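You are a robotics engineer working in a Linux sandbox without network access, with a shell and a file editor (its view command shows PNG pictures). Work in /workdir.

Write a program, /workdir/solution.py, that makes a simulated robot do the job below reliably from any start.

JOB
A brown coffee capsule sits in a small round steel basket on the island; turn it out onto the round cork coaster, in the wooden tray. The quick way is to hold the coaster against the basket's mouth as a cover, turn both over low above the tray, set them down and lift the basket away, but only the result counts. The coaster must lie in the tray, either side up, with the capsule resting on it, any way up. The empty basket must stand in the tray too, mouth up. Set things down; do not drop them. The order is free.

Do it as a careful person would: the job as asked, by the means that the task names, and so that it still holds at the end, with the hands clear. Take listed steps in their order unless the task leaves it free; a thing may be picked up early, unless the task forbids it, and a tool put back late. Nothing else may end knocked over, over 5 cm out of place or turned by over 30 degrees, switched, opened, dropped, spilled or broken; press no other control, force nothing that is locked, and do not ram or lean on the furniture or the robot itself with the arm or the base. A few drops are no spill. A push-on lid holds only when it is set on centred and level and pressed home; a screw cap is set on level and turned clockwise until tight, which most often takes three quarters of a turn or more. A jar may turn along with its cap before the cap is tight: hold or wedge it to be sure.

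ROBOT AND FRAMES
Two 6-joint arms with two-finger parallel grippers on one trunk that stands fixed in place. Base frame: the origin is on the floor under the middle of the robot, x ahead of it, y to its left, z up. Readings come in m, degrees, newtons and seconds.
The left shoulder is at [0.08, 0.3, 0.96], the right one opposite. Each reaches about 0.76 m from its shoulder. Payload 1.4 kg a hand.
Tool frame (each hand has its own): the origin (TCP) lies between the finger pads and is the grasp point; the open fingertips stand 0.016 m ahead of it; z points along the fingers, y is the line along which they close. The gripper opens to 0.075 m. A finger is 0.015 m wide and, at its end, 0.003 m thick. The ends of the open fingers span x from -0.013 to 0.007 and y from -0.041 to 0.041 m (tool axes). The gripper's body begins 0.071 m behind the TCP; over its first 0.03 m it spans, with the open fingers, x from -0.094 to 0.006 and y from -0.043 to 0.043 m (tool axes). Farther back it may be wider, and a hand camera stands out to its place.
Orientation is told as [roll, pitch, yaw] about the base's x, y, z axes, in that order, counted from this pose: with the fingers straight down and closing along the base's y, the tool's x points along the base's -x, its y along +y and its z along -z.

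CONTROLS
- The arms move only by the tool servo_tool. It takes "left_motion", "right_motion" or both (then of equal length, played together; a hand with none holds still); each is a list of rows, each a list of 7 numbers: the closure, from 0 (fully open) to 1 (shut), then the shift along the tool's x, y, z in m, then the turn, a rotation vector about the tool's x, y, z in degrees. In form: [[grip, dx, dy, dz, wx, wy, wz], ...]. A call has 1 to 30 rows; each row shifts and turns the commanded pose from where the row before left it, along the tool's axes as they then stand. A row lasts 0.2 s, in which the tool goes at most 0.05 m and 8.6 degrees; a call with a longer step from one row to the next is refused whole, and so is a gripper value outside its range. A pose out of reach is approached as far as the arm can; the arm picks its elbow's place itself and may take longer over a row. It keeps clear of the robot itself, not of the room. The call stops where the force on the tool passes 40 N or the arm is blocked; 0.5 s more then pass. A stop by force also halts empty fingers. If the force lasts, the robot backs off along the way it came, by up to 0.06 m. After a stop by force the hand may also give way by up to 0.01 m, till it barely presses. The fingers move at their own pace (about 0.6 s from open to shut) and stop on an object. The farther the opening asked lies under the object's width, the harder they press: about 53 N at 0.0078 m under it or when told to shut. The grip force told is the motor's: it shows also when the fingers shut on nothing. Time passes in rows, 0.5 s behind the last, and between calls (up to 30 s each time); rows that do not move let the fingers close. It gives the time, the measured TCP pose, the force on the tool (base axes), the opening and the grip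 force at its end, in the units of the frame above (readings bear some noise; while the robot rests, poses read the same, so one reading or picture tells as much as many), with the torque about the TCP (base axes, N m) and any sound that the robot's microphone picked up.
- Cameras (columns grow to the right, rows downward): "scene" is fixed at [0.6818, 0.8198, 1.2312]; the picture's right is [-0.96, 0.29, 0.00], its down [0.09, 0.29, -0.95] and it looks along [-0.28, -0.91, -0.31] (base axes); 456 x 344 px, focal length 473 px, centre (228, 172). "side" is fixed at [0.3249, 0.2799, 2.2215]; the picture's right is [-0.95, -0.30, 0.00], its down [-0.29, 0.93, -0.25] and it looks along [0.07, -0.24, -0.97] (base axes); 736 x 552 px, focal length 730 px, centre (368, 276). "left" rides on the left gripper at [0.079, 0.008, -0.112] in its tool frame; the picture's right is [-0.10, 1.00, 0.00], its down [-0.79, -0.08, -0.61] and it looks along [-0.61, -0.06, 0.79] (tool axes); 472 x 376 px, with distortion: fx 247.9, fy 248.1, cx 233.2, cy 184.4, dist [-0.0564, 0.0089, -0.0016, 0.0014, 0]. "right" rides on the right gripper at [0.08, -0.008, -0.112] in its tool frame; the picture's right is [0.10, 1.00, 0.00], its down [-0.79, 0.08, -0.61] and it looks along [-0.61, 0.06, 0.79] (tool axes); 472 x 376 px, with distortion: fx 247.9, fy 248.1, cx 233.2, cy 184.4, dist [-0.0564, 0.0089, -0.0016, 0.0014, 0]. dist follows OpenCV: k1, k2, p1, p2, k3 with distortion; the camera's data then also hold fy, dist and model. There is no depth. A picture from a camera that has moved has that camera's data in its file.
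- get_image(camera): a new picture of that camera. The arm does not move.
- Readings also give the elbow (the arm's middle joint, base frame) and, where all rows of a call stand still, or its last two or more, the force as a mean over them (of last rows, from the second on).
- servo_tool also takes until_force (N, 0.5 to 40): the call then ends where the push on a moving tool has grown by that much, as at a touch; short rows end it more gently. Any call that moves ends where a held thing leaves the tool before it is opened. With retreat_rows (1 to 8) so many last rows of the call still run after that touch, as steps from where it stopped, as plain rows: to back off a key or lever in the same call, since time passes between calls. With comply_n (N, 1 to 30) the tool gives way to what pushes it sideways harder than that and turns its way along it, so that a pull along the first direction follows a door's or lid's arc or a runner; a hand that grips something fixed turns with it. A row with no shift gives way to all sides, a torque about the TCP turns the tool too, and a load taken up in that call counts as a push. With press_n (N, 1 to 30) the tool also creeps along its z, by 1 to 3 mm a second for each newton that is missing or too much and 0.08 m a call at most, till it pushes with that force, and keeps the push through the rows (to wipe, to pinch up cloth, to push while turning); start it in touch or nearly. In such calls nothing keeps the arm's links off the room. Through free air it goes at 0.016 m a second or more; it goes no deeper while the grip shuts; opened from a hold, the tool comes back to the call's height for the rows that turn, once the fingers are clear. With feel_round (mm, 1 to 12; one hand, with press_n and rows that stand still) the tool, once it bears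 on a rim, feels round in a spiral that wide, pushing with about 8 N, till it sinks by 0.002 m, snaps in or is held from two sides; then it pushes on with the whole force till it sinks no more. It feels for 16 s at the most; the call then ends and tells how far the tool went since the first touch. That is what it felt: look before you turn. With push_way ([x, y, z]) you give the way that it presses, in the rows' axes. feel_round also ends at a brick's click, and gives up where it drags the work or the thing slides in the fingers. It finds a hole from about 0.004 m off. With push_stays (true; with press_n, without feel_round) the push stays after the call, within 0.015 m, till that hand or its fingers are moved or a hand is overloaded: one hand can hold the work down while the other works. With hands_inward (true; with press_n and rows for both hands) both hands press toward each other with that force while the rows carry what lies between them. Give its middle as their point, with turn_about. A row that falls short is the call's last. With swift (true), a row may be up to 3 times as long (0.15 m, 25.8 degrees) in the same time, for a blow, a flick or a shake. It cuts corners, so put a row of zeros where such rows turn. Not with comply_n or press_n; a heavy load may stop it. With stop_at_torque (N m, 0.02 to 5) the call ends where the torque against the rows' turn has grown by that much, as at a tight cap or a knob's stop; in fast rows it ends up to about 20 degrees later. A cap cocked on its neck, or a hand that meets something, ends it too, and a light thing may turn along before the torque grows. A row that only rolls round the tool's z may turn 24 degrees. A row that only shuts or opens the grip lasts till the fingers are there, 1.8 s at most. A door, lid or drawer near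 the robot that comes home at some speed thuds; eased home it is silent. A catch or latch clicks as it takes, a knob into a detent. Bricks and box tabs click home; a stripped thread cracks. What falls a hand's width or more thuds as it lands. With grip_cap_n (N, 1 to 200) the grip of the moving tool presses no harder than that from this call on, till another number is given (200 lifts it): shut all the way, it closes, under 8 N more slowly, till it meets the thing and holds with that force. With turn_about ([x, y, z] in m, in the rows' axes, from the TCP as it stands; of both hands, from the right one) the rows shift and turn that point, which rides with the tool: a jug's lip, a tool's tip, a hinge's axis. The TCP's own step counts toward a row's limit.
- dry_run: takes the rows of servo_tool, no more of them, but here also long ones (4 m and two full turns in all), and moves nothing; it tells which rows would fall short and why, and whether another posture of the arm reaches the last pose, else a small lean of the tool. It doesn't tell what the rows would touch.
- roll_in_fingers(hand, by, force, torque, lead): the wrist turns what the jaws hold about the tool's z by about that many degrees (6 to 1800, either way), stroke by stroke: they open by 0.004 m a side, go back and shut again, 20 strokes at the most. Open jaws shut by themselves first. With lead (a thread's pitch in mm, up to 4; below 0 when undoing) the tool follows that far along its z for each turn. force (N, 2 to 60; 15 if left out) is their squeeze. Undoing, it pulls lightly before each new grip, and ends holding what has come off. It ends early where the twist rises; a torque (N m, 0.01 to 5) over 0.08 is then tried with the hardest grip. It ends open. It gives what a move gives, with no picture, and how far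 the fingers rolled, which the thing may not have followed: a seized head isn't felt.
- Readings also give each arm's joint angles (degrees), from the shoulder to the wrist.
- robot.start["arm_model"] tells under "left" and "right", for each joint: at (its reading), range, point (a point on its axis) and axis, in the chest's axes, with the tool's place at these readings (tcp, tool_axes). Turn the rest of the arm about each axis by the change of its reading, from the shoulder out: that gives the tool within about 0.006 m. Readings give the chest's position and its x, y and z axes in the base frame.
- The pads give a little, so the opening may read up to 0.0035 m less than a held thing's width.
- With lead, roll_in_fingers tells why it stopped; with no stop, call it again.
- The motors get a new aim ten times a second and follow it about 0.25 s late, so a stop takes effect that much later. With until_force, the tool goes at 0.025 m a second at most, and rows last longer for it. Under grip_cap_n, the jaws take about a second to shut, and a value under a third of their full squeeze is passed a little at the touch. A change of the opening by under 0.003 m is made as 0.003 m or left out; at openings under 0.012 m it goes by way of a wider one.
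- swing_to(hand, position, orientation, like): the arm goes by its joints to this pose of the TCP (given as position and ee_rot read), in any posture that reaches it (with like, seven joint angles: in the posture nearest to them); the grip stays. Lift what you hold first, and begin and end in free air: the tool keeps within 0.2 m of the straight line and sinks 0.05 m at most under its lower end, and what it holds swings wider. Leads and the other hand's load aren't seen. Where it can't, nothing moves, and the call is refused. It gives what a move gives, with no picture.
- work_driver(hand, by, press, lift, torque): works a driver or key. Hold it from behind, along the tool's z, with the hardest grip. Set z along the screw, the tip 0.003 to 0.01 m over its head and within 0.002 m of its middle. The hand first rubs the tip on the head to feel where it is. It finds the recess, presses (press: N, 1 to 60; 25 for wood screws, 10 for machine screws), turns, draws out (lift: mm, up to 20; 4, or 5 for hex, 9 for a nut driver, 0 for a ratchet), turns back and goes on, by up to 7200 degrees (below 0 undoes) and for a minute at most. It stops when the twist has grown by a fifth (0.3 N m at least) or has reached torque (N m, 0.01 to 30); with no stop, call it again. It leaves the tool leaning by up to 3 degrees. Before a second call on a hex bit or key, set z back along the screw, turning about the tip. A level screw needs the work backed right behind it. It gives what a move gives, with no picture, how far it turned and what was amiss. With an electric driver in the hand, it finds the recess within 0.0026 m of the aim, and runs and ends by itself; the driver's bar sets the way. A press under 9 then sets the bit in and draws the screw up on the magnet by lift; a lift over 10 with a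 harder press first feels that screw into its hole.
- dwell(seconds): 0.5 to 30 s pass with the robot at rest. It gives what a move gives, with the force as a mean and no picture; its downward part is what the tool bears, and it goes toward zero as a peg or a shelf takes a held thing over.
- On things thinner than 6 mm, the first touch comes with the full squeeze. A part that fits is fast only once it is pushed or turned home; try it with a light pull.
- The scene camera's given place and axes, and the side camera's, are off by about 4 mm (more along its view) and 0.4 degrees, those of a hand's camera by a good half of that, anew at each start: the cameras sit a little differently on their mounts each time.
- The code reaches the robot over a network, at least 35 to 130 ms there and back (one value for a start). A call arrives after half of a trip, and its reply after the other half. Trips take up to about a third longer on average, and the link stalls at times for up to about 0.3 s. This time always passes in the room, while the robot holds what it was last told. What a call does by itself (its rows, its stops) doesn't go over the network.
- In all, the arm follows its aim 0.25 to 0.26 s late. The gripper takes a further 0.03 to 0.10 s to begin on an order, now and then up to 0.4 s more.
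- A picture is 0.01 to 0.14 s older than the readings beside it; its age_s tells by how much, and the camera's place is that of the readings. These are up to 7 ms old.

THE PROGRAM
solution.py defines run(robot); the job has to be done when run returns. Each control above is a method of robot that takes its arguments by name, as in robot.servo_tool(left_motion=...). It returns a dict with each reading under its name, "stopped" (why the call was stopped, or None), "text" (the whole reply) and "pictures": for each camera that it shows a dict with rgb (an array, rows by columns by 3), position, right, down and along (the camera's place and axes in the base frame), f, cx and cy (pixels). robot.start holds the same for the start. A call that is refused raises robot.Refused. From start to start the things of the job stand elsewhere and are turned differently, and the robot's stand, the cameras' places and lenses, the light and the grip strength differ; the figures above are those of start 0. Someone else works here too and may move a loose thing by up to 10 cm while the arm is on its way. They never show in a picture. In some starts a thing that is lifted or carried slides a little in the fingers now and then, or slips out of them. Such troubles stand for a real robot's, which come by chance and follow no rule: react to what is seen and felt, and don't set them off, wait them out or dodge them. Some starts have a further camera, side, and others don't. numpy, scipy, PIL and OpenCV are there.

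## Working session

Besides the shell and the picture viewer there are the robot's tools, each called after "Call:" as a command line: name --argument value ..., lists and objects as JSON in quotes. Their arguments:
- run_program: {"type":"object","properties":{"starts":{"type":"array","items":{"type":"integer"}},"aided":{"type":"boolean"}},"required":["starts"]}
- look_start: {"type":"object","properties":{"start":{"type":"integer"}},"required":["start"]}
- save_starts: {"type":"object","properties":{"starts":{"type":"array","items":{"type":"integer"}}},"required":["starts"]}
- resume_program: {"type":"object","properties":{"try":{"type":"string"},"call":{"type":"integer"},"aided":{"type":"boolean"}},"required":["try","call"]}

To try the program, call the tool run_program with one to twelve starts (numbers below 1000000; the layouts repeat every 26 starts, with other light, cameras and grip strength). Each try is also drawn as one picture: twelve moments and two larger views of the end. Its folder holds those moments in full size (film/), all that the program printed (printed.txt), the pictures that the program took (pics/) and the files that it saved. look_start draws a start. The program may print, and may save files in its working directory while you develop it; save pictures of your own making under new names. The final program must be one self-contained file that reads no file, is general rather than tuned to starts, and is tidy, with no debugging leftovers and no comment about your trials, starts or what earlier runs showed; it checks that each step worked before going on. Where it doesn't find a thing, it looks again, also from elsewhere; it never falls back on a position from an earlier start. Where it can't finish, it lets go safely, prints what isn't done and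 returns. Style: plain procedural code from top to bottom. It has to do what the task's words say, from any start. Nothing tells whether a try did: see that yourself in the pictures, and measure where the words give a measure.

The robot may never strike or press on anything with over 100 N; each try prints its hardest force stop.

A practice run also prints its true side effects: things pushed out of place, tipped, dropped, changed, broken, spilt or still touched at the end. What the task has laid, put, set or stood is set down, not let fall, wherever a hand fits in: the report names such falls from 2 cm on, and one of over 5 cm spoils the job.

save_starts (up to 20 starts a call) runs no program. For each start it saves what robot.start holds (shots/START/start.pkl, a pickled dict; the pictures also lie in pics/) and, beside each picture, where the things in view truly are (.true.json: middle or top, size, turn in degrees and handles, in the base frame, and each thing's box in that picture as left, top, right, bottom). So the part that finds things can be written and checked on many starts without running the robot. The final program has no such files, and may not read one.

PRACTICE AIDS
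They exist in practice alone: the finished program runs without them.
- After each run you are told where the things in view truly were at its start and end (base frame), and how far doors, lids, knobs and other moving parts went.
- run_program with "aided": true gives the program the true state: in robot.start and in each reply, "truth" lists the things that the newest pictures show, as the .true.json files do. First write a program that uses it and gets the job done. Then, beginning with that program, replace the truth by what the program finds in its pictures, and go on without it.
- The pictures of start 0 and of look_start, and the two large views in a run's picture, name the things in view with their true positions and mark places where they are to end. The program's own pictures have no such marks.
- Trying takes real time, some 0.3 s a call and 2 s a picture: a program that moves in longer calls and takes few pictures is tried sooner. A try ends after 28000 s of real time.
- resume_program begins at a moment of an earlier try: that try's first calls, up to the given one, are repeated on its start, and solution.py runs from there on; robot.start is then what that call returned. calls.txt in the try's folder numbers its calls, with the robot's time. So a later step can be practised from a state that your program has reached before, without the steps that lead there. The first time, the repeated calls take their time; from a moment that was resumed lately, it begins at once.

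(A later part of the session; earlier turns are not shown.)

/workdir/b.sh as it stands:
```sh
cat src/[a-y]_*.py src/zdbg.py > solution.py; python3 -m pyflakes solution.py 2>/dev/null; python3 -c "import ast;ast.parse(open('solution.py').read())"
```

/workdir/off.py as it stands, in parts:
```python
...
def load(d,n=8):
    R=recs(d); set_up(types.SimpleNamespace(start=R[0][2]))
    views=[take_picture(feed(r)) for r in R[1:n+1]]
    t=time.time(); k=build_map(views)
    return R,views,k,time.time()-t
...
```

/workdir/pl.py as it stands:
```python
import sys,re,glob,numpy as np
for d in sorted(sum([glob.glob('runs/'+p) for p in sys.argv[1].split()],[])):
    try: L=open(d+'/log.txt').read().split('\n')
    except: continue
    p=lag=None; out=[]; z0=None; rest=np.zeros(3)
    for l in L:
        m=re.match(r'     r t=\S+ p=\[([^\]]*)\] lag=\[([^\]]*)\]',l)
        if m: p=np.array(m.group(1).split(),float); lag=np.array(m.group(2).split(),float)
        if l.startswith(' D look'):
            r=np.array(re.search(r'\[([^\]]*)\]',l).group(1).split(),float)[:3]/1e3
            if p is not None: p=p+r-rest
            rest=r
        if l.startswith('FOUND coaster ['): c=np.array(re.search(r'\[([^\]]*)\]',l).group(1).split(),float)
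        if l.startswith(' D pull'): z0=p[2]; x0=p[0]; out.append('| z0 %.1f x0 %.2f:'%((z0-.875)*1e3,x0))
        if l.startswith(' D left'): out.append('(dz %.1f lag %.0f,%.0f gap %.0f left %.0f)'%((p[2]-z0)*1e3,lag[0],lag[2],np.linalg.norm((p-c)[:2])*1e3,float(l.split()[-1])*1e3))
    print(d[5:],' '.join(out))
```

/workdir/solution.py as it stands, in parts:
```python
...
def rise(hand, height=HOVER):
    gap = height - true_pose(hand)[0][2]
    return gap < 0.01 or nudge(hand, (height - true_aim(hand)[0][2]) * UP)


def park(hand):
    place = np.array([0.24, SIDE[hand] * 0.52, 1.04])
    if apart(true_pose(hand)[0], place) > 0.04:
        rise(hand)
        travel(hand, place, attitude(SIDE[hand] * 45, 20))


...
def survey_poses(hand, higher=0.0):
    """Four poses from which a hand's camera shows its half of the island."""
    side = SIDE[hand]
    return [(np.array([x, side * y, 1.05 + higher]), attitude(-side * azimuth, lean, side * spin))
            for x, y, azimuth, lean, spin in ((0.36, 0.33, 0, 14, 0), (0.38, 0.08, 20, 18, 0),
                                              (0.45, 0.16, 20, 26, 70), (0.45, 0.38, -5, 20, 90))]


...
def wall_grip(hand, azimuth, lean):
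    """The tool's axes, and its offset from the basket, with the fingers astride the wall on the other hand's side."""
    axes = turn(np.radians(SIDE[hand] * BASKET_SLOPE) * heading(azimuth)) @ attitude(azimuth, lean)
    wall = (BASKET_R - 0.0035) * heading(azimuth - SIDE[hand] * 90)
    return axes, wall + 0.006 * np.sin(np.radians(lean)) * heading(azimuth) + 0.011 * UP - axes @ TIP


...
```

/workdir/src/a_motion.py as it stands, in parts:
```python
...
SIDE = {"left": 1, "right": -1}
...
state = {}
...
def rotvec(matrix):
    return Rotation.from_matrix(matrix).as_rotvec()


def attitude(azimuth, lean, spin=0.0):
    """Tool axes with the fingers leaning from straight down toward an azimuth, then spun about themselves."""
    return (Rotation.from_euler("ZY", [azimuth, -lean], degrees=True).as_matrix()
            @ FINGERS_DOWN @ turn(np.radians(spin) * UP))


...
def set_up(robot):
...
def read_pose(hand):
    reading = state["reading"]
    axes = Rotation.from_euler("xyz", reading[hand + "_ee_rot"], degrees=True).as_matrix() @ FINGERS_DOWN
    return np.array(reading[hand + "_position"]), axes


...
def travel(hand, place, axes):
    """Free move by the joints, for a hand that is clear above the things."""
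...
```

Call:
run_program --starts '[5218,25,13,5216,5220,5200]' --aided true

```text
start 5218: the program ran to its end; ended at 450 s after 295 calls; force stops 0; side effects: none; picture: runs/024_start5218/film.png
truly, at the start (base frame, m): cork coaster middle [0.584, -0.231, 0.878], turned 0.0 degrees; wooden tray top [0.49, 0.216, 0.884], turned -83.0 degrees; coffee capsule middle [0.51, -0.07, 0.892], turned -90.0 degrees; moka basket middle [0.51, -0.07, 0.888], turned -90.0 degrees; wooden tray middle [0.49, 0.216, 0.895], turned -83.0 degrees; egg middle [0.733, -0.267, 0.9], turned 167.0 degrees; egg middle [0.745, -0.323, 0.9], turned 157.0 degrees; earthenware dish middle [0.75, -0.29, 0.891], turned 85.0 degrees
truly, at the end (base frame, m): cork coaster middle [0.372, -0.243, 0.878], turned 4.0 degrees; wooden tray top [0.49, 0.216, 0.884], turned -83.0 degrees; coffee capsule middle [0.458, 0.123, 0.901], turned -68.0 degrees; moka basket middle [0.455, 0.125, 0.897], turned -63.0 degrees; wooden tray middle [0.49, 0.216, 0.895], turned -83.0 degrees
basket t=74  ['left hand out of reach, approached as far as the arm can: row 1 (row 1: joint 4 at its e
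coaster coaster coaster coaster coaster coaster coaster coaster coaster coaster Not done: the coaster was not seen to lie in the tray.
Not done: the capsule was not seen to rest on the coaster.

start 25: the program ran to its end; ended at 235 s after 196 calls; force stops 0; side effects: none; picture: runs/024_start25/film.png
truly, at the start (base frame, m): cork coaster middle [0.43, -0.274, 0.878], turned -78.0 degrees; wooden tray top [0.51, 0.2, 0.884], turned -90.0 degrees; coffee capsule middle [0.51, -0.12, 0.892], turned -90.0 degrees; moka basket middle [0.51, -0.12, 0.888], turned -90.0 degrees; wooden tray middle [0.51, 0.2, 0.895], turned -90.0 degrees
truly, at the end (base frame, m): cork coaster middle [0.523, 0.242, 0.887], turned -57.0 degrees; wooden tray top [0.51, 0.2, 0.884], turned -90.0 degrees; coffee capsule middle [0.529, 0.241, 0.904], turned -64.0 degrees; moka basket middle [0.466, 0.108, 0.897], turned -82.0 degrees
basket coaster capsule

start 13: the program ran to its end; ended at 912 s after 1023 calls; force stops 0; side effects: none; picture: runs/024_start13/film.png
truly, at the start (base frame, m): cork coaster middle [0.505, -0.284, 0.878], turned -115.0 degrees; wooden tray top [0.46, 0.2, 0.884], turned -90.0 degrees; coffee capsule middle [0.46, -0.12, 0.892], turned -90.0 degrees; moka basket middle [0.46, -0.12, 0.888], turned -90.0 degrees; wooden tray middle [0.46, 0.2, 0.895], turned -90.0 degrees; egg middle [0.683, -0.317, 0.9], turned 167.0 degrees; egg middle [0.695, -0.373, 0.9], turned 157.0 degrees; earthenware dish middle [0.7, -0.34, 0.891], turned 85.0 degrees; teaspoon middle [0.68, -0.5, 0.877], turned -21.0 degrees; egg middle [0.732, -0.325, 0.901], turned -50.0 degrees
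truly, at the end (base frame, m): cork coaster middle [0.481, 0.241, 0.887], turned -88.0 degrees; wooden tray top [0.46, 0.2, 0.884], turned -90.0 degrees; coffee capsule middle [0.487, 0.235, 0.904], turned -69.0 degrees; moka basket middle [0.412, 0.102, 0.897], turned -85.0 degrees; wooden tray middle [0.46, 0.2, 0.895], turned -90.0 degrees
basket coaster coaster coaster coaster coaster capsule

start 5216: the program ran to its end; ended at 220 s after 189 calls; force stops 0; side effects: none; picture: runs/024_start5216/film.png
truly, at the start (base frame, m): cork coaster middle [0.585, -0.251, 0.878], turned 127.0 degrees; wooden tray top [0.517, 0.229, 0.884], turned 89.0 degrees; coffee capsule middle [0.56, -0.07, 0.892], turned -90.0 degrees; moka basket middle [0.56, -0.07, 0.888], turned -90.0 degrees; wooden tray middle [0.517, 0.229, 0.895], turned 89.0 degrees
truly, at the end (base frame, m): cork coaster middle [0.529, 0.281, 0.887], turned 156.0 degrees; wooden tray top [0.517, 0.229, 0.884], turned 89.0 degrees; coffee capsule middle [0.535, 0.277, 0.904], turned -89.0 degrees; moka basket middle [0.461, 0.135, 0.897], turned -94.0 degrees; wooden tray middle [0.517, 0.229, 0.895], turned 89.0 degrees
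basket coaster capsule

start 5220: the program ran to its end; ended at 236 s after 191 calls; force stops 0; side effects: none; picture: runs/024_start5220/film.png
truly, at the start (base frame, m): cork coaster middle [0.57, -0.274, 0.878], turned -55.0 degrees; wooden tray top [0.51, 0.2, 0.884], turned -90.0 degrees; coffee capsule middle [0.51, -0.12, 0.892], turned -90.0 degrees; moka basket middle [0.51, -0.12, 0.888], turned -90.0 degrees; wooden tray middle [0.51, 0.2, 0.895], turned -90.0 degrees; egg middle [0.733, -0.317, 0.9], turned 167.0 degrees; egg middle [0.745, -0.373, 0.9], turned 157.0 degrees; earthenware dish middle [0.75, -0.34, 0.891], turned 85.0 degrees
truly, at the end (base frame, m): cork coaster middle [0.529, 0.241, 0.887], turned -35.0 degrees; wooden tray top [0.51, 0.2, 0.884], turned -90.0 degrees; coffee capsule middle [0.534, 0.237, 0.904], turned -68.0 degrees; moka basket middle [0.453, 0.104, 0.897], turned -90.0 degrees; wooden tray middle [0.51, 0.2, 0.895], turned -90.0 degrees
basket coaster capsule

start 5200: the program ran to its end; ended at 208 s after 182 calls; force stops 0; side effects: none; picture: runs/024_start5200/film.png
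truly, at the start (base frame, m): cork coaster middle [0.541, -0.309, 0.878], turned 172.0 degrees; wooden tray top [0.52, 0.199, 0.884], turned -89.0 degrees; coffee capsule middle [0.56, -0.12, 0.892], turned -90.0 degrees; moka basket middle [0.56, -0.12, 0.888], turned -90.0 degrees; wooden tray middle [0.52, 0.199, 0.895], turned -89.0 degrees
truly, at the end (base frame, m): cork coaster middle [0.536, 0.249, 0.887], turned -161.0 degrees; wooden tray top [0.52, 0.199, 0.884], turned -89.0 degrees; coffee capsule middle [0.539, 0.248, 0.904], turned -67.0 degrees; moka basket middle [0.473, 0.111, 0.897], turned -90.0 degrees; wooden tray middle [0.52, 0.199, 0.895], turned -89.0 degrees
basket coaster capsule
```

```bash
cd /workdir && python3 sm.py '024_*' | cut -c1-700; python3 pl.py '024_*' | cut -c1-420; awk '/D carry coaster/,0' runs/024_start5218/log.txt | cut -c1-170 | head -120; grep -B12 -A8 'out of reach' runs/024_start5218/log.txt | cut -c1-330 | head -60
```

```text
024_start13 |basket; right 31; grip w5.6 d2; |coaster; pull 36 8 1; pull 38; pull 4 4 3 2 2; pull 4 3 5 2 5; pull 4 3 3 2 4; pull 4 4 3 5 5; |coaster; pull 4 3 5 4 3; pull 4 3 5 4 3; pull 4 3 2 3 4; pull 4 3 2 3 3; pull 4 3 5 4 6; pull 3 5 4 3 3; |coaster; pull 3 5 4 5 5; pull 3 5 5 5 5; pull 5 5 5 5 5; pull 5 5 5 5 5; pull 5 5 5 5 5; pull 5 5 5 6 5; |coaster; pull 3 5 4 5 5; pull 5 5 5 5 5; pull 5 5 5 5 5; pull 5 5 5 5 5; pull 5 5 5 5 5; pull 5 5 5 5 5; |coaster; pull 5 5 5 5 5; pull 5 5 5 5 5; pull 5 5 5 5 5; pull 5 5 5 5 5; sight 0.65; sight 0.71; x16; grip w5.9 d7; |capsule; grip w26.4 d4
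024_start25 |basket; right 36; grip w5.9 d2; |coaster; pull; pull 38; pull 36; sight 0.62; sight 0.80; x13; grip w5.9 d6; |capsule; grip w25.3 d1
024_start5200 |basket; right 36; grip w6.7 d4; |coaster; pull 34 4 1; pull 28 3 1; sight 0.46; sight 0.74; x8; grip w6.3 d6; |capsule; grip w25.1 d0
024_start5216 |basket; right 41; grip w6.2 d8; |coaster; pull 17 3 -0; pull 26 6 2; sight 0.40; sight 0.77; x9; grip w6.1 d6; |capsule; grip w26.7 d1
024_start5218 |basket; left 36; grip w5.8 d7; TEXT ['left hand out of reach, approached as far as the arm can: row 1 (row 1: j; |coaster; pull 29 4 1; sight 0.51; sight 0.70; |coaster; sight 0.54; sight 0.70; |coaster; sight 0.49; sight 0.70; |coaster; sight 0.46; sight 0.69; |coaster; sight 0.49; sight 0.70; |coaster; sight 0.47; sight 0.69; |coaster; sight 0.48; sight 0.70; |coaster; sight 0.47; sight 0.69; |coaster; sight 0.54; sight 0.71; |coaster; sight 0.49; sight 0.69
024_start5220 |basket; right 36; grip w6.0 d4; |coaster; MOVED coaster [-0.009 -0.07 ]; pull 30 4 -0; pull 35 5 2; sight 0.79; sight 0.91; x10; grip w6.8 d7; |capsule; grip w27.4 d2
024_start13 | z0 12.0 x0 0.54: (dz 0.2 lag 22,12 gap 34 left 36) (dz 0.2 lag 24,12 gap 34 left 8) (dz 0.4 lag 24,12 gap 34 left 1) | z0 12.5 x0 0.41: (dz -0.3 lag 26,13 gap 34 left 38) | z0 12.1 x0 0.37: (dz -0.3 lag 6,11 gap 46 left 4) (dz -0.3 lag 9,11 gap 46 left 4) (dz -0.3 lag 11,12 gap 47 left 3) (dz 0.0 lag 14,12 gap 47 left 2) (dz 0.0 lag 16,12 gap 47 left 2) | z0 12.2 x0 0.37: (dz -0.1 lag 5,11 gap 45 left 4
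024_start25 | z0 19.4 x0 0.44: | z0 19.6 x0 0.44: (dz -0.6 lag 7,11 gap 28 left 38) | z0 18.7 x0 0.47: (dz -0.3 lag 22,12 gap 29 left 36)
024_start5200 | z0 22.2 x0 0.56: (dz 0.1 lag 18,12 gap 36 left 34) (dz 0.0 lag 17,11 gap 36 left 4) (dz 0.1 lag 17,11 gap 36 left 1) | z0 22.2 x0 0.50: (dz -0.1 lag 21,13 gap 36 left 28) (dz -0.1 lag 20,13 gap 36 left 3) (dz -0.5 lag 20,12 gap 36 left 1)
024_start5216 | z0 14.8 x0 0.63: (dz 0.0 lag 13,12 gap 33 left 17) (dz -0.2 lag 14,12 gap 34 left 3) (dz -0.1 lag 13,12 gap 33 left -0) | z0 15.5 x0 0.52: (dz -0.1 lag 20,12 gap 38 left 26) (dz -0.0 lag 21,12 gap 36 left 6) (dz -0.0 lag 21,12 gap 37 left 2)
024_start5218 | z0 17.2 x0 0.63: (dz 3.9 lag 18,13 gap 27 left 29) (dz 3.7 lag 18,13 gap 27 left 4) (dz 3.7 lag 18,13 gap 28 left 1)
024_start5220 | z0 13.4 x0 0.59: (dz 0.2 lag 18,10 gap 35 left 30) (dz 0.2 lag 17,9 gap 35 left 4) (dz 0.4 lag 16,9 gap 35 left -0) | z0 13.2 x0 0.46: (dz 0.5 lag 26,12 gap 36 left 35) (dz 0.1 lag 26,12 gap 37 left 5) (dz 0.2 lag 25,12 gap 35 left 2)
 D carry coaster
     r t=91.6 p=[ 0.5416 -0.2151  0.9729] lag=[ 5.7 -0.9 -5.9] w=0.0751 F=[7.2, -0.2, 1.1] gf=0.1 
  PIC 22 right 
 D look 505 [-16.1  -2.5 -21.3  -0.1   3.   -0.2]
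 D coaster island [ 0.5863 -0.2131  0.882 ] 0.9563 0.6355
 D still coaster [ 0.0007 -0.0027  0.    ]
FOUND coaster [ 0.591  -0.2138  0.875 ] true [0.584, -0.231, 0.878] yaw 0.0 tilt 0
     r t=94.1 p=[ 0.6314 -0.2099  0.9214] lag=[-2.5  1.6  3.3] w=0.0493 F=[-12.5, -0.8, -2.9] gf=0.0 
  PIC 23 right 
 D look 398 [-5.4  5.9 -1.7  0.5  0.1  0.1]
 D coaster island [ 0.585  -0.2118  0.882 ] 0.9714 0.7783
 D still coaster [-0.0029  0.002   0.    ]
FOUND coaster [ 0.5881 -0.2118  0.875 ] true [0.584, -0.231, 0.878] yaw 0.0 tilt 0
     r t=95.9 p=[ 0.6342 -0.2091  0.9097] lag=[-1.6  0.7 -9.5] w=0.0493 F=[8.2, 2.0, 0.2] gf=0.1 
     r t=96.9 p=[ 0.6333 -0.2094  0.918 ] lag=[ 0.6  0.8 -8.2] w=0.0493 F=[5.6, 1.0, 0.1] gf=0.0 
     r t=97.6 p=[ 0.6303 -0.2096  0.9188] lag=[-0.1  0.8 -7.6] w=0.0493 F=[4.7, 1.0, 0.7] gf=0.1 
     r t=99.2 p=[ 0.6298 -0.2102  0.8915] lag=[-1.9 -0.4  2.1] w=0.0493 F=[-6.3, -0.2, -1.7] gf=0.0 
     r t=99.9 p=[ 0.6315 -0.2094  0.8924] lag=[-0.1  0.4  5.9] w=0.0493 F=[-0.5, 0.2, 1.3] gf=0.1 
     r t=100.7 p=[ 0.6325 -0.2094  0.8916] lag=[0.9 0.4 8. ] w=0.0493 F=[-3.1, -0.2, 0.8] gf=0.2 
     r t=101.5 p=[ 0.6315 -0.2095  0.8915] lag=[-0.1  0.3  2.9] w=0.0493 F=[-2.2, -0.2, 0.5] gf=0.1 
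  PIC 24 right 
 D look 269 [-4.9  5.  -1.   0.5 -0.1  0. ]
 D coaster island [ 0.5881 -0.2118  0.882 ] 0.95 0.5743
 D still coaster [ 0.0033 -0.0006  0.    ]
FOUND coaster [ 0.5913 -0.2124  0.875 ] true [0.584, -0.231, 0.878] yaw 0.0 tilt 0
 D pull False
     r t=102.7 p=[ 0.6339 -0.2108  0.8912] lag=[ 1.8 -0.1  9.9] w=0.0493 F=[1.2, 1.6, 3.1] gf=0.2 
     r t=108.6 p=[ 0.4355 -0.2232  0.8924] lag=[18.   2.  12.9] w=0.0493 F=[4.3, 0.4, 1.6] gf=0.4 
  PIC 25 right 
 D look 134 [-1.5 -1.4  2.7  0.6 -0.4 -0.1]
 D coaster island [ 0.4077 -0.2311  0.882 ] 0.9616 0.633
 D still coaster [ 0.0178 -0.0084  0.    ]
FOUND coaster [ 0.4115 -0.2315  0.875 ] true [0.402, -0.241, 0.878] yaw 4.0 tilt 0
 D left 0.0293
     r t=111.0 p=[ 0.4137 -0.2325  0.8956] lag=[17.7  0.8 12.7] w=0.0493 F=[5.0, -0.2, 0.4] gf=0.4 
  PIC 26 right 
 D look 85 [-1.1 -2.1  3.   0.6 -0.4 -0.1]
 D coaster island [ 0.3835 -0.2355  0.882 ] 0.9134 0.5241
 D still coaster [-0.0248 -0.0033  0.    ]
FOUND coaster [ 0.3867 -0.2348  0.875 ] true [0.376, -0.243, 0.878] yaw 4.0 tilt 0
 D left 0.0043
     r t=112.2 p=[ 0.4107 -0.2336  0.896 ] lag=[18.   0.6 12.8] w=0.0493 F=[3.4, 0.3, 1.0] gf=0.2 
  PIC 27 right 
 D look 82 [-0.5 -2.3  2.9  0.6 -0.5 -0.2]
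 D coaster island [ 0.3807 -0.2348  0.882 ] 0.8946 0.5152
 D still coaster [-0.0033 -0.0006  0.    ]
FOUND coaster [ 0.3833 -0.2354  0.875 ] true [0.373, -0.243, 0.878] yaw 4.0 tilt 0
 D left 0.001
     r t=114.0 p=[ 0.4209 -0.2338  0.8955] lag=[-0.7 -0.7  0.2] w=0.0493 F=[-4.8, -0.6, -2.8] gf=0.0 
     r t=115.3 p=[ 0.4194 -0.2336  0.9656] lag=[-1.9 -0.4 -4.1] w=0.0493 F=[-1.7, 0.1, -2.8] gf=0.0 
     r t=116.3 p=[ 0.4194 -0.2338  0.9665] lag=[-1.9 -0.6 -3.2] w=0.0751 F=[-0.9, 0.3, -2.3] gf=0.0 
     r t=117.9 p=[ 0.3909 -0.235   0.98  ] lag=[-0.6 -0.8  1.1] w=0.0751 F=[-5.6, -0.6, -3.0] gf=0.1 
  PIC 28 right 
 D look 754 [ 1.5 -0.9 -1.4 -0.5 -0.6  0.2]
 D coaster island [ 0.3813 -0.2354  0.882 ] 0.9295 0.5934
FOUND coaster [ 0.3836 -0.2344  0.875 ] true [0.372, -0.243, 0.878] yaw 4.0 tilt 0
     r t=120.8 p=[ 0.2391 -0.5232  1.0387] lag=[-1.  -2.4 -0.2] w=0.0751 F=[0.3, 2.2, -1.9] gf=0.0 
     l t=125.8 p=[ 0.3639 -0.1152  1.0222] lag=[-22.1   0.5   3.3] w=0.0748 F=[1.2, 0.5, 2.0] gf=0.0 
     l t=128.0 p=[ 0.2935 -0.1997  0.9672] lag=[-21.9   0.1  -2.8] w=0.0748 F=[1.9, -4.5, 0.4] gf=0.1 
  PIC 29 left 
 D look 160 [17.5  6.1 -7.5  2.1 -0.1  0.6]
 D sight [-0.0008 -0.0005 -0.0013] 0.5142
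     l t=130.0 p=[ 0.2902 -0.2011  0.8923] lag=[-26.4   0.5   8.8] w=0.0456 F=[0.3, -0.3, 2.8] gf=0.0 
  PIC 30 left 
 D look 0 [18.3  6.6 -6.2  2.1 -0.1  0.6]
 D sight [-0.0002  0.0027 -0.0015] 0.7053
     l t=131.1 p=[ 0.2905 -0.2023  0.892 ] lag=[-26.   -0.8   8.4] w=0.0456 F=[0.9, -0.1, 1.6] gf=0.1 
     l t=133.0 p=[ 0.3226 -0.2198  0.8918] lag=[-28.6   2.    8.2] w=0.0456 F=[-1.6, 4.5, 1.5] gf=0.1 
     l t=133.8 p=[ 0.3247 -0.2191  0.8906] lag=[-29.4   2.4   7. ] w=0.0456 F=[-1.1, 3.9, 0.9] gf=0.1 
     l t=134.5 p=[ 0.3286 -0.2195  0.8904] lag=[-28.5   1.8   6.9] w=0.0456 F=[-3.0, 7.1, 2.1] gf=0.1 
     l t=135.5 p=[ 0.305  -0.2255  0.8864] lag=[-27.3  -2.4   2.5] w=0.0456 F=[1.7, -2.7, -0.6] gf=0.0 
     l t=136.2 p=[ 0.3015 -0.2241  0.8835] lag=[-26.8  -0.9  -0.5] w=0.0456 F=[1.3, -2.7, -1.7] gf=0.0 
 D missing True [0.0513 0.004  0.0001] 0.0148
     l t=138.0 p=[ 0.2577 -0.1985  0.882 ] lag=[-26.9   0.5  -3.5] w=0.0456 F=[1.2, -4.0, -2.0] gf=0.1 
  PIC 31 left coaster down
SNAP coaster down w 0.0456 true [0.372, -0.243, 0.878] yaw 4.0 tilt 0
     l t=138.8 p=[ 0.2569 -0.1979  0.8819] lag=[-27.6   1.1  -3.6] w=0.0456 F=[0.7, -4.5, -1.5] gf=0.1 
     l t=140.4 p=[ 0.261  -0.2015  0.9658] lag=[-23.9  -0.6  -3.7] w=0.0456 F=[1.2, 0.6, -5.6] gf=0.0 
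     l t=146.4 p=[0.2203 0.5199 1.0461] lag=[-19.4  -0.9   8.3] w=0.0456 F=[1.9, 1.0, -0.1] gf=0.0 
     r t=148.8 p=[ 0.3914 -0.2353  0.9782] lag=[-0.4 -2.1 -0.7] w=0.0751 F=[0.0, -1.6, 0.9] gf=0.0 
  PIC 32 right 
 D look 752 [ 1.7 -2.  -1.1 -0.4 -0.5  0.1]
 D coaster island [ 0.3816 -0.2344  0.882 ] 0.9322 0.5422
FOUND coaster [ 0.3836 -0.2341  0.875 ] true [0.372, -0.243, 0.878] yaw 4.0 tilt 0
 D carry coaster
     r t=151.7 p=[ 0.2425 -0.5229  1.0389] lag=[ 2.4 -2.4 -0. ] w=0.0751 F=[1.5, -0.1, 0.5] gf=0.0 
     l t=152.7 p=[0.2201 0.5202 1.0463] lag=[-19.6  -0.6   8.5] w=0.0751 F=[1.3, 1.6, 0.4] gf=0.0 
     l t=157.6 p=[ 0.3669 -0.1112  1.0188] lag=[-18.8   4.1  -0.2] w=0.0751 F=[-2.4, 3.2, -0.5] gf=0.1 
     l t=159.8 p=[ 0.2938 -0.1977  0.9664] lag=[-21.5   2.   -3.6] w=0.0751 F=[1.8, -5.7, -1.2] gf=0.1 
  PIC 33 left 
 D look 150 [17.2  6.  -7.4  2.1 -0.1  0.6]
 D sight [-0.0009 -0.0004 -0.0014] 0.5424
     l t=161.8 p=[ 0.2878 -0.2008  0.8932] lag=[-28.8   0.6   9.6] w=0.0452 F=[0.2, 0.7, 2.7] gf=0.1 
  PIC 34 left 
 D look 0 [18.1  6.4 -6.   2.1 -0.1  0.6]
 D sight [-0.0001  0.0023 -0.0013] 0.707
     l t=163.1 p=[ 0.2879 -0.201   0.8931] lag=[-28.5   0.4   9.5] w=0.0452 F=[0.8, -0.6, 2.0] gf=0.0 
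     l t=165.0 p=[ 0.3242 -0.2194  0.8905] lag=[-27.    2.1   6.9] w=0.0452 F=[-1.7, 4.9, 1.6] gf=0.0 
     l t=165.8 p=[ 0.3267 -0.219   0.8902] lag=[-27.4   2.3   6.7] w=0.0452 F=[-1.4, 3.8, 0.4] gf=0.0 
     l t=166.6 p=[ 0.3297 -0.2189  0.8905] lag=[-27.4   2.1   7. ] w=0.0452 F=[-2.1, 3.9, 1.5] gf=0.0 
     l t=167.5 p=[ 0.3086 -0.2217  0.8833] lag=[-24.6   0.8  -0.6] w=0.0452 F=[1.6, 1.1, -1.2] gf=0.1 
     l t=168.3 p=[ 0.3047 -0.2217  0.8825] lag=[-24.6   1.   -1.5] w=0.0452 F=[2.7, -3.8, -0.4] gf=0.1 
 D missing True [0.0481 0.002  0.0011] 0.0148
     l t=169.8 p=[ 0.258  -0.1974  0.8831] lag=[-27.7   1.2  -2.4] w=0.0452 F=[2.7, -6.6, -4.1] gf=0.0 
  PIC 35 left coaster down
SNAP coaster down w 0.0452 true [0.372, -0.243, 0.878] yaw 4.0 tilt 0
     l t=170.6 p=[ 0.258  -0.1971  0.8829] lag=[-27.7   1.5  -2.6] w=0.0452 F=[0.0, -3.0, -2.0] gf=0.0 
     l t=172.2 p=[ 0.2628 -0.2     0.9661] lag=[-23.2   0.6  -3.3] w=0.0452 F=[0.5, 0.8, -4.2] gf=0.0 
     l t=178.2 p=[0.2224 0.5209 1.0421] lag=[-17.1  -0.    4.3] w=0.0452 F=[-2.4, -3.9, -4.7] gf=0.1 
     r t=180.5 p=[ 0.3892 -0.2358  0.9817] lag=[-2.6 -2.8  2.8] w=0.0751 F=[-4.7, -0.1, -0.6] gf=0.1 
  PIC 36 right 
 D look 732 [ 1.5 -1.9 -1.2 -0.4 -0.5  0.1]
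 D coaster island [ 0.3816 -0.2341  0.882 ] 0.9289 0.6122
FOUND coaster [ 0.3835 -0.2345  0.875 ] true [0.372, -0.243, 0.878] yaw 4.0 tilt 0
 D carry coaster
     r t=183.5 p=[ 0.2401 -0.5262  1.0386] lag=[ 0.  -5.4 -0.3] w=0.0751 F=[0.3, -0.6, -1.0] gf=0.1 
     l t=184.5 p=[0.2226 0.5212 1.0426] lag=[-17.    0.3   4.8] w=0.0751 F=[-0.1, -0.7, -1.9] gf=0.1 
     l t=189.5 p=[ 0.3649 -0.1123  1.0169] lag=[-20.8   3.3  -2.2] w=0.0751 F=[-2.5, 3.8, -2.0] gf=0.0 
     l t=191.7 p=[ 0.2939 -0.1992  0.9676] lag=[-21.5   0.8  -2.3] w=0.0751 F=[2.7, -3.6, 1.6] gf=0.1 
  PIC 37 left 
  PIC 16 left basket down
SNAP basket down w 0.0058 true [0.455, 0.125, 0.898] yaw -63.0 tilt 1
     l t=66.4 p=[0.434  0.1093 0.9057] lag=[ 1.3 -1.2  3.2] w=0.0238 F=[-0.6, 0.3, 1.0] gf=0.1 
     l t=67.8 p=[0.4353 0.1094 0.9614] lag=[ 1.8 -0.5 -8.9] w=0.0238 F=[1.5, -0.4, -2.6] gf=0.0 
     l t=68.9 p=[0.4353 0.1086 0.9623] lag=[ 1.7 -1.4 -8.1] w=0.0748 F=[0.5, -0.4, -1.1] gf=0.1 
     l t=70.5 p=[0.4717 0.0895 0.9831] lag=[ 29.9 -17.7   8.4] w=0.0748 F=[-12.7, 7.1, -9.6] gf=0.1 
 D basket tray [ 0.2425 -0.0809  0.911 ] -9.0
 D basket island [ 0.2425 -0.0809  0.8885] -9.0
     l t=73.0 p=[0.3598 0.3442 1.0722] lag=[-0.7 12.4 24.1] w=0.0748 F=[5.8, -0.2, 2.1] gf=0.1 
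  PIC 17 left 
 D look 419 [ 1.4  1.2  5.7 -0.4 -0.8 -0.6]
     l t=74.2 p=[0.3594 0.3426 1.0713] lag=[-10.3 276.3  20.2] w=0.0748 F=[-2.2, 0.7, -4.2] gf=0.1 
  TEXT ['left hand out of reach, approached as far as the arm can: row 1 (row 1: joint 4 at its end (1 is at the shoulder); short by 0.037 m and 5.0 degrees)']
     l t=77.3 p=[0.4341 0.1635 1.0478] lag=[-17.7   3.2  -0.9] w=0.0748 F=[1.6, -0.6, 3.0] gf=0.0 
  PIC 18 left 
 D look 589 [ 2.5  2.5  0.5 -0.1  0.3  0.2]
     l t=79.6 p=[0.4364 0.3782 1.0438] lag=[-14.8  -3.2  -4.9] w=0.0748 F=[3.2, 0.0, 0.8] gf=0.1 
  PIC 19 left 
 D look 196 [-0.2 -0.9  0.3 -0.1  0.1 -0. ]
 D tray [0.475 0.23  0.905] 0.8498 9
 D basket tray [0.444 0.138 0.911] 0.5514
```

```bash
cd /workdir && sed -n '/^def play/,/^# ---.*cameras/p' src/a_motion.py; cat > tswing.py <<'E'

def run(robot):
    set_up(robot)
    def show(tag,h):
        p,R=read_pose(h); a,A=state['aim'][h]
        print(tag,'t=%.1f'%state['reading']['time_s'],((p-a)*1e3).round(1),np.degrees(rotvec(R@A.T)).round(1))
    h='left'
    for hh in SIDE: rise(hh,1.0)
    park('right')
    P=np.array([0.435,0.108,0.975])
    for k in range(2):
        travel(h,P,wall_grip(h,-28,35)[0]); show('grip pose',h)
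        for i in range(3): state['reading']=robot.dwell(seconds=0.5); show('  dwell',h)
        travel(h,P+[0.01,0,0.01],attitude(-28,5+5*k)); show('look pose',h)
        for i in range(4): state['reading']=robot.dwell(seconds=0.5); show('  dwell',h)
    for pose in survey_poses(h): travel(h,*pose); state['reading']=robot.dwell(seconds=1); show('survey',h)
    # desync on purpose
    robot.servo_tool(left_motion=[[0,0.02,0,-0.01,3,3,0]])
    state['reading']=robot.dwell(seconds=1)
    r=state['reading']
    state['aim'][h]=read_pose(h)
    state['reading']=robot.swing_to(hand=h,position=r[h+'_position'],orientation=r[h+'_ee_rot'],like=r[h+'_joint angles']); show('swing',h)
    print(state['reading']['text'][:300], state['reading']['stopped'])
    for pose in survey_poses(h): travel(h,*pose); state['reading']=robot.dwell(seconds=1); show('survey',h)
    park(h); show('park',h)
E
sh b.sh; cat tswing.py >> solution.py
```

```text
def play(hand, poses, grips=None, **options):
    """Send the hand through read poses, one a row. False if it was stopped or fell short."""
    grips = [state["grip"][hand]] * len(poses) if grips is None else grips
    for first in range(0, len(poses), 30):
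        place, axes = state["aim"][hand]
        rows = []
        for (p, r), grip in zip(poses[first:first + 30], grips[first:first + 30]):
            rows.append([float(v) for v in (grip, *(axes.T @ (p - place)), *np.degrees(rotvec(axes.T @ r)))])
            place, axes = p, r
        try:
            state["reading"] = state["robot"].servo_tool(**{hand + "_motion": rows}, **options)
        except state["robot"].Refused:
            return False
        state["aim"][hand], state["grip"][hand] = (place, axes), rows[-1][0]
        DEBUG_move(hand)
        if state["reading"]["stopped"] or norm(read_pose(hand)[0] - place) > 0.035:
            state["aim"][hand] = read_pose(hand)
            return False
    return True


def glide(hand, place, axes, step=0.02, opening=None, **options):
    """Straight line to a read pose; the fingers go to an opening meanwhile."""
    p0, r0 = state["aim"][hand]
    swing = rotvec(axes @ r0.T)
    count = max(1, np.ceil(norm(place - p0) / step), np.ceil(np.degrees(norm(swing)) / min(7.0, 400 * step)))
    shares = np.linspace(0, 1, int(count) + 1)[1:]
    first = state["grip"][hand]
    last = first if opening is None else np.clip(1 - opening / OPENING, 0, 1)
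    return play(hand, [(p0 + (place - p0) * t, turn(swing * t) @ r0) for t in shares],
                list(np.clip(first + (last - first) * shares, 0, 1)), **options)


def move(hand, place, axes, **options):
    """Straight line to a true pose."""
    goal = plan(hand, place, axes)
    return goal is not None and glide(hand, *goal[1], **options)


def nudge(hand, shift, **options):
    place, axes = state["aim"][hand]
    return glide(hand, place + shift, axes, **options)


def set_opening(hand, opening, **options):
    return nudge(hand, np.zeros(3), opening=opening, **options)


def settle(hand, place, within=0.0015):
    """Take up the lag of the soft joints till the tool stands at a true place."""
    for _ in range(3):
        lag = place - true_pose(hand)[0]
        if norm(lag) < within:
            break
        lead = true_aim(hand)[0] - place
        nudge(hand, np.clip(lead + 0.8 * lag, -0.012, 0.012) - lead, step=0.006)
    return norm(place - true_pose(hand)[0]) < 0.007


def feel(hand, way, expected):
    """Advance the tool in small steps till it no longer follows. False if it meets nothing near the expected place."""
    reached = [read_pose(hand)[0] @ way]
    while (true_pose(hand)[0] - expected) @ way < 0.015 and nudge(hand, 0.003 * way):
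        reached.append(read_pose(hand)[0] @ way)
        lead = state["aim"][hand][0] @ way - reached[-1]
        if len(reached) > 2 and (reached[-1] - reached[-3] < 0.0015 and lead > 0.008 or lead > 0.018):
            return nudge(hand, (0.003 - lead) * way)
    return False


def travel(hand, place, axes):
    """Free move by the joints, for a hand that is clear above the things."""
    state["rest"][hand] = np.zeros(6)
    goal = plan(hand, place, axes)
    if goal is None:
        return False
    now, floor = joint_angles(hand), min(read_pose(hand)[0][2], goal[1][0][2])
    path = [forward(hand, now + (goal[0] - now) * t)[:2] for t in np.linspace(0, 1, 151)[1:-1]]
    path = [(at_height(p, max(p[2], floor)), r) for p, r in path] + [goal[1]]
    poses = [state["aim"][hand]]
    for pose, following in zip(path, path[1:]):
        if norm(following[0] - poses[-1][0]) > 0.04 or np.degrees(norm(rotvec(following[1] @ poses[-1][1].T))) > 7.5:
            poses.append(pose)
    return play(hand, poses[1:] + path[-1:])
```

Call:
run_program --starts '[5218,13]' --aided true

```text
start 5218: the program ran to its end; ended at 61 s after 39 calls; force stops 0; side effects: none; picture: runs/025_start5218/film.png
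truly, at the start (base frame, m): cork coaster middle [0.584, -0.231, 0.878], turned 0.0 degrees; wooden tray top [0.49, 0.216, 0.884], turned -83.0 degrees; coffee capsule middle [0.51, -0.07, 0.892], turned -90.0 degrees; moka basket middle [0.51, -0.07, 0.888], turned -90.0 degrees; wooden tray middle [0.49, 0.216, 0.895], turned -83.0 degrees; egg middle [0.733, -0.267, 0.9], turned 167.0 degrees; egg middle [0.745, -0.323, 0.9], turned 157.0 degrees; earthenware dish middle [0.75, -0.29, 0.891], turned 85.0 degrees
truly, at the end (base frame, m): cork coaster middle [0.584, -0.231, 0.878], turned 0.0 degrees; wooden tray top [0.49, 0.216, 0.884], turned -83.0 degrees; coffee capsule middle [0.51, -0.07, 0.892], turned -90.0 degrees; moka basket middle [0.51, -0.07, 0.888], turned -90.0 degrees; wooden tray middle [0.49, 0.216, 0.895], turned -83.0 degrees
grip pose t=6.8 [-0.2 -0.7  3.6] [-0.2 -0.4 -0.3]
  dwell t=7.8 [-0.2 -0.7  3.6] [-0.2 -0.4 -0.3]
  dwell t=8.8 [-0.3 -0.7  3.5] [-0.2 -0.4 -0.3]
  dwell t=9.9 [-0.3 -0.7  3.5] [-0.2 -0.4 -0.3]
look pose t=9.9 [-0.3 -0.7  3.5] [-0.2 -0.4 -0.3]
  dwell t=10.9 [-0.3 -0.7  3.4] [-0.2 -0.4 -0.3]
  dwell t=12.0 [-0.3 -0.7  3.3] [-0.2 -0.4 -0.3]
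  dwell t=13.1 [-0.4 -0.8  3.3] [-0.2 -0.4 -0.3]
  dwell t=14.1 [-0.4 -0.8  3.2] [-0.2 -0.4 -0.3]
grip pose t=14.9 [-0.4 -0.8  3.2] [-0.2 -0.4 -0.3]
  dwell t=15.9 [-0.5 -0.8  3.1] [-0.2 -0.4 -0.3]
  dwell t=17.0 [-0.5 -0.8  3.1] [-0.2 -0.4 -0.3]
  dwell t=18.0 [-0.5 -0.9  3.1] [-0.2 -0.4 -0.3]
look pose t=19.4 [ 4.1 -2.2 -0.4] [-0.4 -1.6 -0.3]
  dwell t=20.4 [ 5.6 -2.9  0.5] [-0.6 -1.9 -0.3]
  dwell t=21.5 [ 5.7 -2.9  0.6] [-0.6 -2.  -0.3]
  dwell t=22.6 [ 5.7 -3.   0.6] [-0.6 -2.  -0.3]
  dwell t=23.6 [ 5.8 -3.   0.6] [-0.6 -2.  -0.3]
survey t=27.1 [-1.   0.7 -1.8] [ 0.2  0.7 -0.1]
survey t=30.7 [-0.5  2.   1.8] [-0.6 -0.3 -0.4]
survey t=34.8 [-1.9 -0.5 -4. ] [0.3 0.4 0.4]
survey t=38.1 [-0.3  1.1 -4.5] [0.2 0.3 0.3]
swing t=41.3 [ 0.5 -0.4  0.3] [ 0.  -0.1 -0.1]
time_s: 41.3
left_position: [0.4441, 0.3975, 1.061]
left_ee_rot: [17.9, 2.4, -84.0]
left_contact_force: [-0.1, -0.6, -0.4]
left_moment: [0.01, -0.02, 0.03]
left_width: 0.0751
left_gripper_force: 0.0
left_joint angles: [-7.0, 12.2, 0.0, 75.6, 74.3, 92.0, -91.7]
left_elbow: [0.1351, 0.3089, 1.218]
rig None
survey t=46.0 [ 2.5  3.  -1.2] [ 0.4  0.3 -0.1]
survey t=49.5 [-1.3  2.   4.9] [-0.5 -0.2 -0.3]
survey t=53.6 [ 1.5 -1.7 -1.9] [0.5 0.7 0.1]
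survey t=56.9 [ 0.5 -3.5 -0.3] [ 0.2 -0.1  0.1]
park t=61.3 [ 1.1 -0.5  0.5] [ 0.1  0.5 -0.7]

start 13: the program ran to its end; ended at 61 s after 39 calls; force stops 0; side effects: none; picture: runs/025_start13/film.png
truly, at the start (base frame, m): cork coaster middle [0.505, -0.284, 0.878], turned -115.0 degrees; wooden tray top [0.46, 0.2, 0.884], turned -90.0 degrees; coffee capsule middle [0.46, -0.12, 0.892], turned -90.0 degrees; moka basket middle [0.46, -0.12, 0.888], turned -90.0 degrees; wooden tray middle [0.46, 0.2, 0.895], turned -90.0 degrees; egg middle [0.683, -0.317, 0.9], turned 167.0 degrees; egg middle [0.695, -0.373, 0.9], turned 157.0 degrees; earthenware dish middle [0.7, -0.34, 0.891], turned 85.0 degrees; teaspoon middle [0.68, -0.5, 0.877], turned -21.0 degrees; egg middle [0.732, -0.325, 0.901], turned -50.0 degrees
truly, at the end (base frame, m): cork coaster middle [0.505, -0.284, 0.878], turned -115.0 degrees; wooden tray top [0.46, 0.2, 0.884], turned -90.0 degrees; coffee capsule middle [0.46, -0.12, 0.892], turned -90.0 degrees; moka basket middle [0.46, -0.12, 0.888], turned -90.0 degrees; wooden tray middle [0.46, 0.2, 0.895], turned -90.0 degrees
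grip pose t=6.7 [-0.4  0.5  4.9] [-0.3 -0.1 -0.4]
  dwell t=7.8 [-0.5  0.5  4.9] [-0.4 -0.1 -0.4]
  dwell t=8.8 [-0.5  0.5  4.8] [-0.4 -0.1 -0.4]
  dwell t=9.9 [-0.6  0.5  4.8] [-0.4 -0.1 -0.4]
look pose t=9.9 [-0.6  0.5  4.8] [-0.4 -0.1 -0.4]
  dwell t=10.9 [-0.6  0.5  4.7] [-0.4 -0.1 -0.4]
  dwell t=12.0 [-0.6  0.5  4.6] [-0.4 -0.1 -0.4]
  dwell t=13.0 [-0.6  0.5  4.6] [-0.3 -0.  -0.4]
  dwell t=14.1 [-0.7  0.5  4.5] [-0.3 -0.  -0.4]
grip pose t=14.8 [-0.7  0.5  4.5] [-0.3 -0.  -0.4]
  dwell t=15.9 [-0.7  0.5  4.4] [-0.3 -0.  -0.4]
  dwell t=16.9 [-0.5  0.3  4.4] [-0.3 -0.  -0.4]
  dwell t=18.0 [-0.5  0.3  4.4] [-0.3 -0.  -0.4]
look pose t=19.4 [-1.9 -0.1  1.9] [ 0.1 -0.3 -0.4]
  dwell t=20.4 [-1.2  0.   2.5] [ 0.1 -0.4 -0.2]
  dwell t=21.5 [-1.2  0.   2.5] [ 0.1 -0.4 -0.2]
  dwell t=22.5 [-1.1  0.   2.5] [ 0.1 -0.4 -0.2]
  dwell t=23.6 [-1.1  0.   2.5] [ 0.1 -0.4 -0.2]
survey t=27.1 [ 0.3 -0.4 -1.1] [0.6 0.3 0.2]
survey t=30.6 [0.3 0.3 0.7] [-0.3  0.1 -0.1]
survey t=34.7 [-0.7 -2.  -3.9] [0.3 0.8 0.4]
survey t=38.0 [ 1.5  1.5 -2.8] [0.2 0.  0.2]
swing t=41.1 [-0.1 -0.5  0. ] [-0.   0.1 -0.1]
time_s: 41.1
left_position: [0.4429, 0.3971, 1.0611]
left_ee_rot: [17.5, 2.6, -84.2]
left_contact_force: [0.4, -0.1, 0.3]
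left_moment: [0.0, 0.0, 0.05]
left_width: 0.0749
left_gripper_force: 0.0
left_joint angles: [-7.0, 12.3, 0.0, 75.4, 74.7, 92.1, -91.8]
left_elbow: [0.1349, 0.3089, 1.2181]
right_ None
survey t=45.7 [ 1.9  2.4 -1.6] [0.5 0.2 0.2]
survey t=49.2 [-0.4  1.   1.1] [-0.2 -0.1 -0.3]
survey t=53.4 [-0.2 -1.3 -2. ] [0.4 0.7 0.2]
survey t=56.7 [ 2.1 -0.5 -1.2] [ 0.1 -0.4  0.4]
park t=61.1 [ 1.8  2.7 -0.4] [ 0.5  0.2 -0.5]
```

```bash
cd /workdir && sed -n 46,58p runs/024_start5218/calls.txt; grep -n ' 9[0-9]\.[0-9] s' runs/024_start5218/calls.txt | head; cat > tswing2.py <<'E'

def run(robot):
    r=robot.start
    for i in range(8):
        for h in SIDE: print(h[0],r['time_s'],r[h+'_position'],r[h+'_ee_rot'],r[h+'_joint angles'],r[h+'_contact_force'])
        r=robot.servo_tool(left_motion=[[0,0,0,0,0,0,0]])
    print(r['text'])
E
sh b.sh; cat tswing2.py >> solution.py; python3 - <<'E'
import pickle
s=pickle.load(open('/workdir/runs/024_start5218/p001.pkl','rb'))[2]
print(s['arm_model']['left']['range'])
E
```

```text
46 63.9 s servo_tool
47 64.7 s servo_tool
48 65.4 s servo_tool
49 65.5 s get_image
50 66.4 s servo_tool
51 67.8 s servo_tool
52 68.9 s servo_tool
53 70.5 s servo_tool
54 73.0 s servo_tool
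55 73.0 s get_image
56 74.2 s servo_tool
57 77.3 s servo_tool
58 77.4 s get_image
65:65 90.0 s get_image
66:66 91.6 s servo_tool
67:67 91.7 s get_image
68:68 94.1 s servo_tool
69:69 94.1 s get_image
70:70 95.9 s servo_tool
71:71 96.9 s servo_tool
72:72 97.6 s servo_tool
73:73 99.2 s servo_tool
74:74 99.9 s servo_tool
[[-148.0, 173.0], [-88.0, 118.0], [0.0, 0.0], [2.0, 175.0], [-88.0, 88.0], [2.0, 178.0], [-118.0, 118.0]]
```

Call:
resume_program --try "024_start5218" --call 53 --aided true

```text
start 5218: the program ran to its end; ended at 77 s after 8 calls; force stops 0; side effects: none; picture: runs/026_start5218/film.png
truly, at the start (base frame, m): cork coaster middle [0.584, -0.231, 0.878], turned 0.0 degrees; wooden tray top [0.49, 0.216, 0.884], turned -83.0 degrees; coffee capsule middle [0.51, -0.07, 0.892], turned -90.0 degrees; moka basket middle [0.51, -0.07, 0.888], turned -90.0 degrees; wooden tray middle [0.49, 0.216, 0.895], turned -83.0 degrees; egg middle [0.733, -0.267, 0.9], turned 167.0 degrees; egg middle [0.745, -0.323, 0.9], turned 157.0 degrees; earthenware dish middle [0.75, -0.29, 0.891], turned 85.0 degrees
truly, at the end (base frame, m): cork coaster middle [0.584, -0.231, 0.878], turned 0.0 degrees; wooden tray top [0.49, 0.216, 0.884], turned -83.0 degrees; coffee capsule middle [0.458, 0.123, 0.901], turned -68.0 degrees; moka basket middle [0.455, 0.125, 0.897], turned -63.0 degrees; wooden tray middle [0.49, 0.216, 0.895], turned -83.0 degrees; wide mixing bowl middle [0.77, -0.02, 0.913], turned -90.0 degrees; slice of bread middle [0.789, 0.285, 0.898]; olive wood board middle [0.79, 0.35, 0.883], turned -86.0 degrees; egg middle [0.733, -0.267, 0.9], turned 167.0 degrees
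, 1.0351] [-2.2, -16.2, -46.6] [-51.7, -3.2, 0.0, 94.4, 72.4, 90.8, -4.9] [1.3, -0.9, 1.3]
l 71.3 [0.4854, 0.0654, 0.9914] [2.3, -20.0, -30.5] [29.6, 45.4, 0.0, 38.3, 76.3, 92.0, -0.8] [-10.4, 5.6, -8.7]
r 71.3 [0.227, -0.5211, 1.0351] [-2.2, -16.2, -46.6] [-51.7, -3.2, 0.0, 94.4, 72.4, 90.8, -4.9] [1.6, -1.4, 1.0]
l 72.0 [0.4863, 0.065, 0.9931] [2.4, -20.4, -30.5] [29.6, 45.4, 0.0, 37.9, 76.3, 92.0, -0.8] [-10.5, 6.9, -9.1]
r 72.0 [0.227, -0.5211, 1.0351] [-2.2, -16.2, -46.6] [-51.7, -3.2, 0.0, 94.4, 72.4, 90.8, -4.9] [0.8, -1.1, -0.3]
l 72.8 [0.4864, 0.065, 0.9931] [2.4, -20.4, -30.5] [29.6, 45.4, 0.0, 37.9, 76.3, 92.0, -0.8] [-10.9, 5.1, -8.2]
r 72.8 [0.227, -0.5211, 1.0351] [-2.2, -16.2, -46.6] [-51.7, -3.2, 0.0, 94.5, 72.4, 90.8, -4.9] [1.7, -1.1, 1.2]
l 73.5 [0.4864, 0.065, 0.9931] [2.4, -20.4, -30.5] [29.6, 45.4, 0.0, 37.9, 76.3, 92.0, -0.8] [-10.7, 5.0, -8.5]
r 73.5 [0.2269, -0.5211, 1.0351] [-2.2, -16.2, -46.6] [-51.7, -3.2, 0.0, 94.5, 72.4, 90.8, -4.9] [1.2, 0.3, 1.3]
l 74.3 [0.4864, 0.065, 0.9931] [2.4, -20.4, -30.5] [29.6, 45.4, 0.0, 37.9, 76.3, 92.0, -0.8] [-10.5, 5.1, -8.2]
r 74.3 [0.2269, -0.5211, 1.0351] [-2.2, -16.2, -46.6] [-51.7, -3.2, 0.0, 94.5, 72.4, 90.8, -4.9] [1.8, -0.6, 0.1]
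l 75.0 [0.4865, 0.065, 0.9932] [2.4, -20.4, -30.5] [29.6, 45.4, 0.0, 37.9, 76.3, 92.0, -0.8] [-10.9, 5.1, -8.2]
r 75.0 [0.2269, -0.5211, 1.0351] [-2.2, -16.2, -46.6] [-51.7, -3.2, 0.0, 94.5, 72.4, 90.8, -4.9] [0.5, -0.8, 1.4]
l 75.8 [0.4865, 0.065, 0.9932] [2.4, -20.4, -30.5] [29.6, 45.4, 0.0, 37.9, 76.3, 92.0, -0.8] [-9.2, 5.4, -8.4]
r 75.8 [0.2269, -0.521, 1.0351] [-2.2, -16.2, -46.6] [-51.7, -3.2, 0.0, 94.5, 72.4, 90.8, -4.9] [0.6, -1.4, 1.3]
time_s: 76.5
left_position: [0.4866, 0.065, 0.9932]
left_ee_rot: [2.3, -20.4, -30.5]
left_contact_force: [-11.1, 5.4, -7.6]
left_mean force: [-10.41, 5.26, -8.21]
left_moment: [-0.54, -0.98, 0.05]
left_width: 0.0748
left_gripper_force: 0.1
left_joint angles: [29.6, 45.4, 0.0, 37.9, 76.3, 92.0, -0.8]
left_elbow: [0.241, 0.1971, 1.145]
right_position: [0.2269, -0.521, 1.0351]
right_ee_rot: [-2.2, -16.2, -46.6]
right_contact_force: [1.5, -1.0, 1.8]
right_mean force: [1.29, -1.07, 1.02]
right_moment: [0.0, 0.0, -0.04]
right_width: 0.0751
right_gripper_force: 0.1
right_joint angles: [-51.7, -3.2, 0.0, 94.5, 72.4, 90.8, -4.9]
right_elbow: [0.063, -0.304, 1.2243]
left joints allow a turn about the tool's z of: [120.0, -120.0]
chest position: [0.0, 0.0001, 0.9601]
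chest axes: [[1.0, 0.0, 0.0], [0.0, 1.0, 0.0], [0.0, 0.0, 1.0]]
```

```bash
cd /workdir && ls runs/026_start5218/film runs/026_start5218/pics; python3 - <<'E'
import cv2,glob
f=sorted(glob.glob('/workdir/runs/026_start5218/film/*'))
im=cv2.imread(f[5]); print(im.shape)
cv2.imwrite('/workdir/v/t.png',cv2.resize(im,None,fx=2.4,fy=2.4,interpolation=cv2.INTER_CUBIC))
E
```

```text
runs/026_start5218/film:
00_0s.png
01_5s.png
02_14s.png
03_20s.png
04_26s.png
05_34s.png
06_50s.png
07_55s.png
08_61s.png
09_66s.png
10_72s.png
11_77s.png
(400, 640, 3)ls: cannot access 'runs/026_start5218/pics': No such file or directory
```

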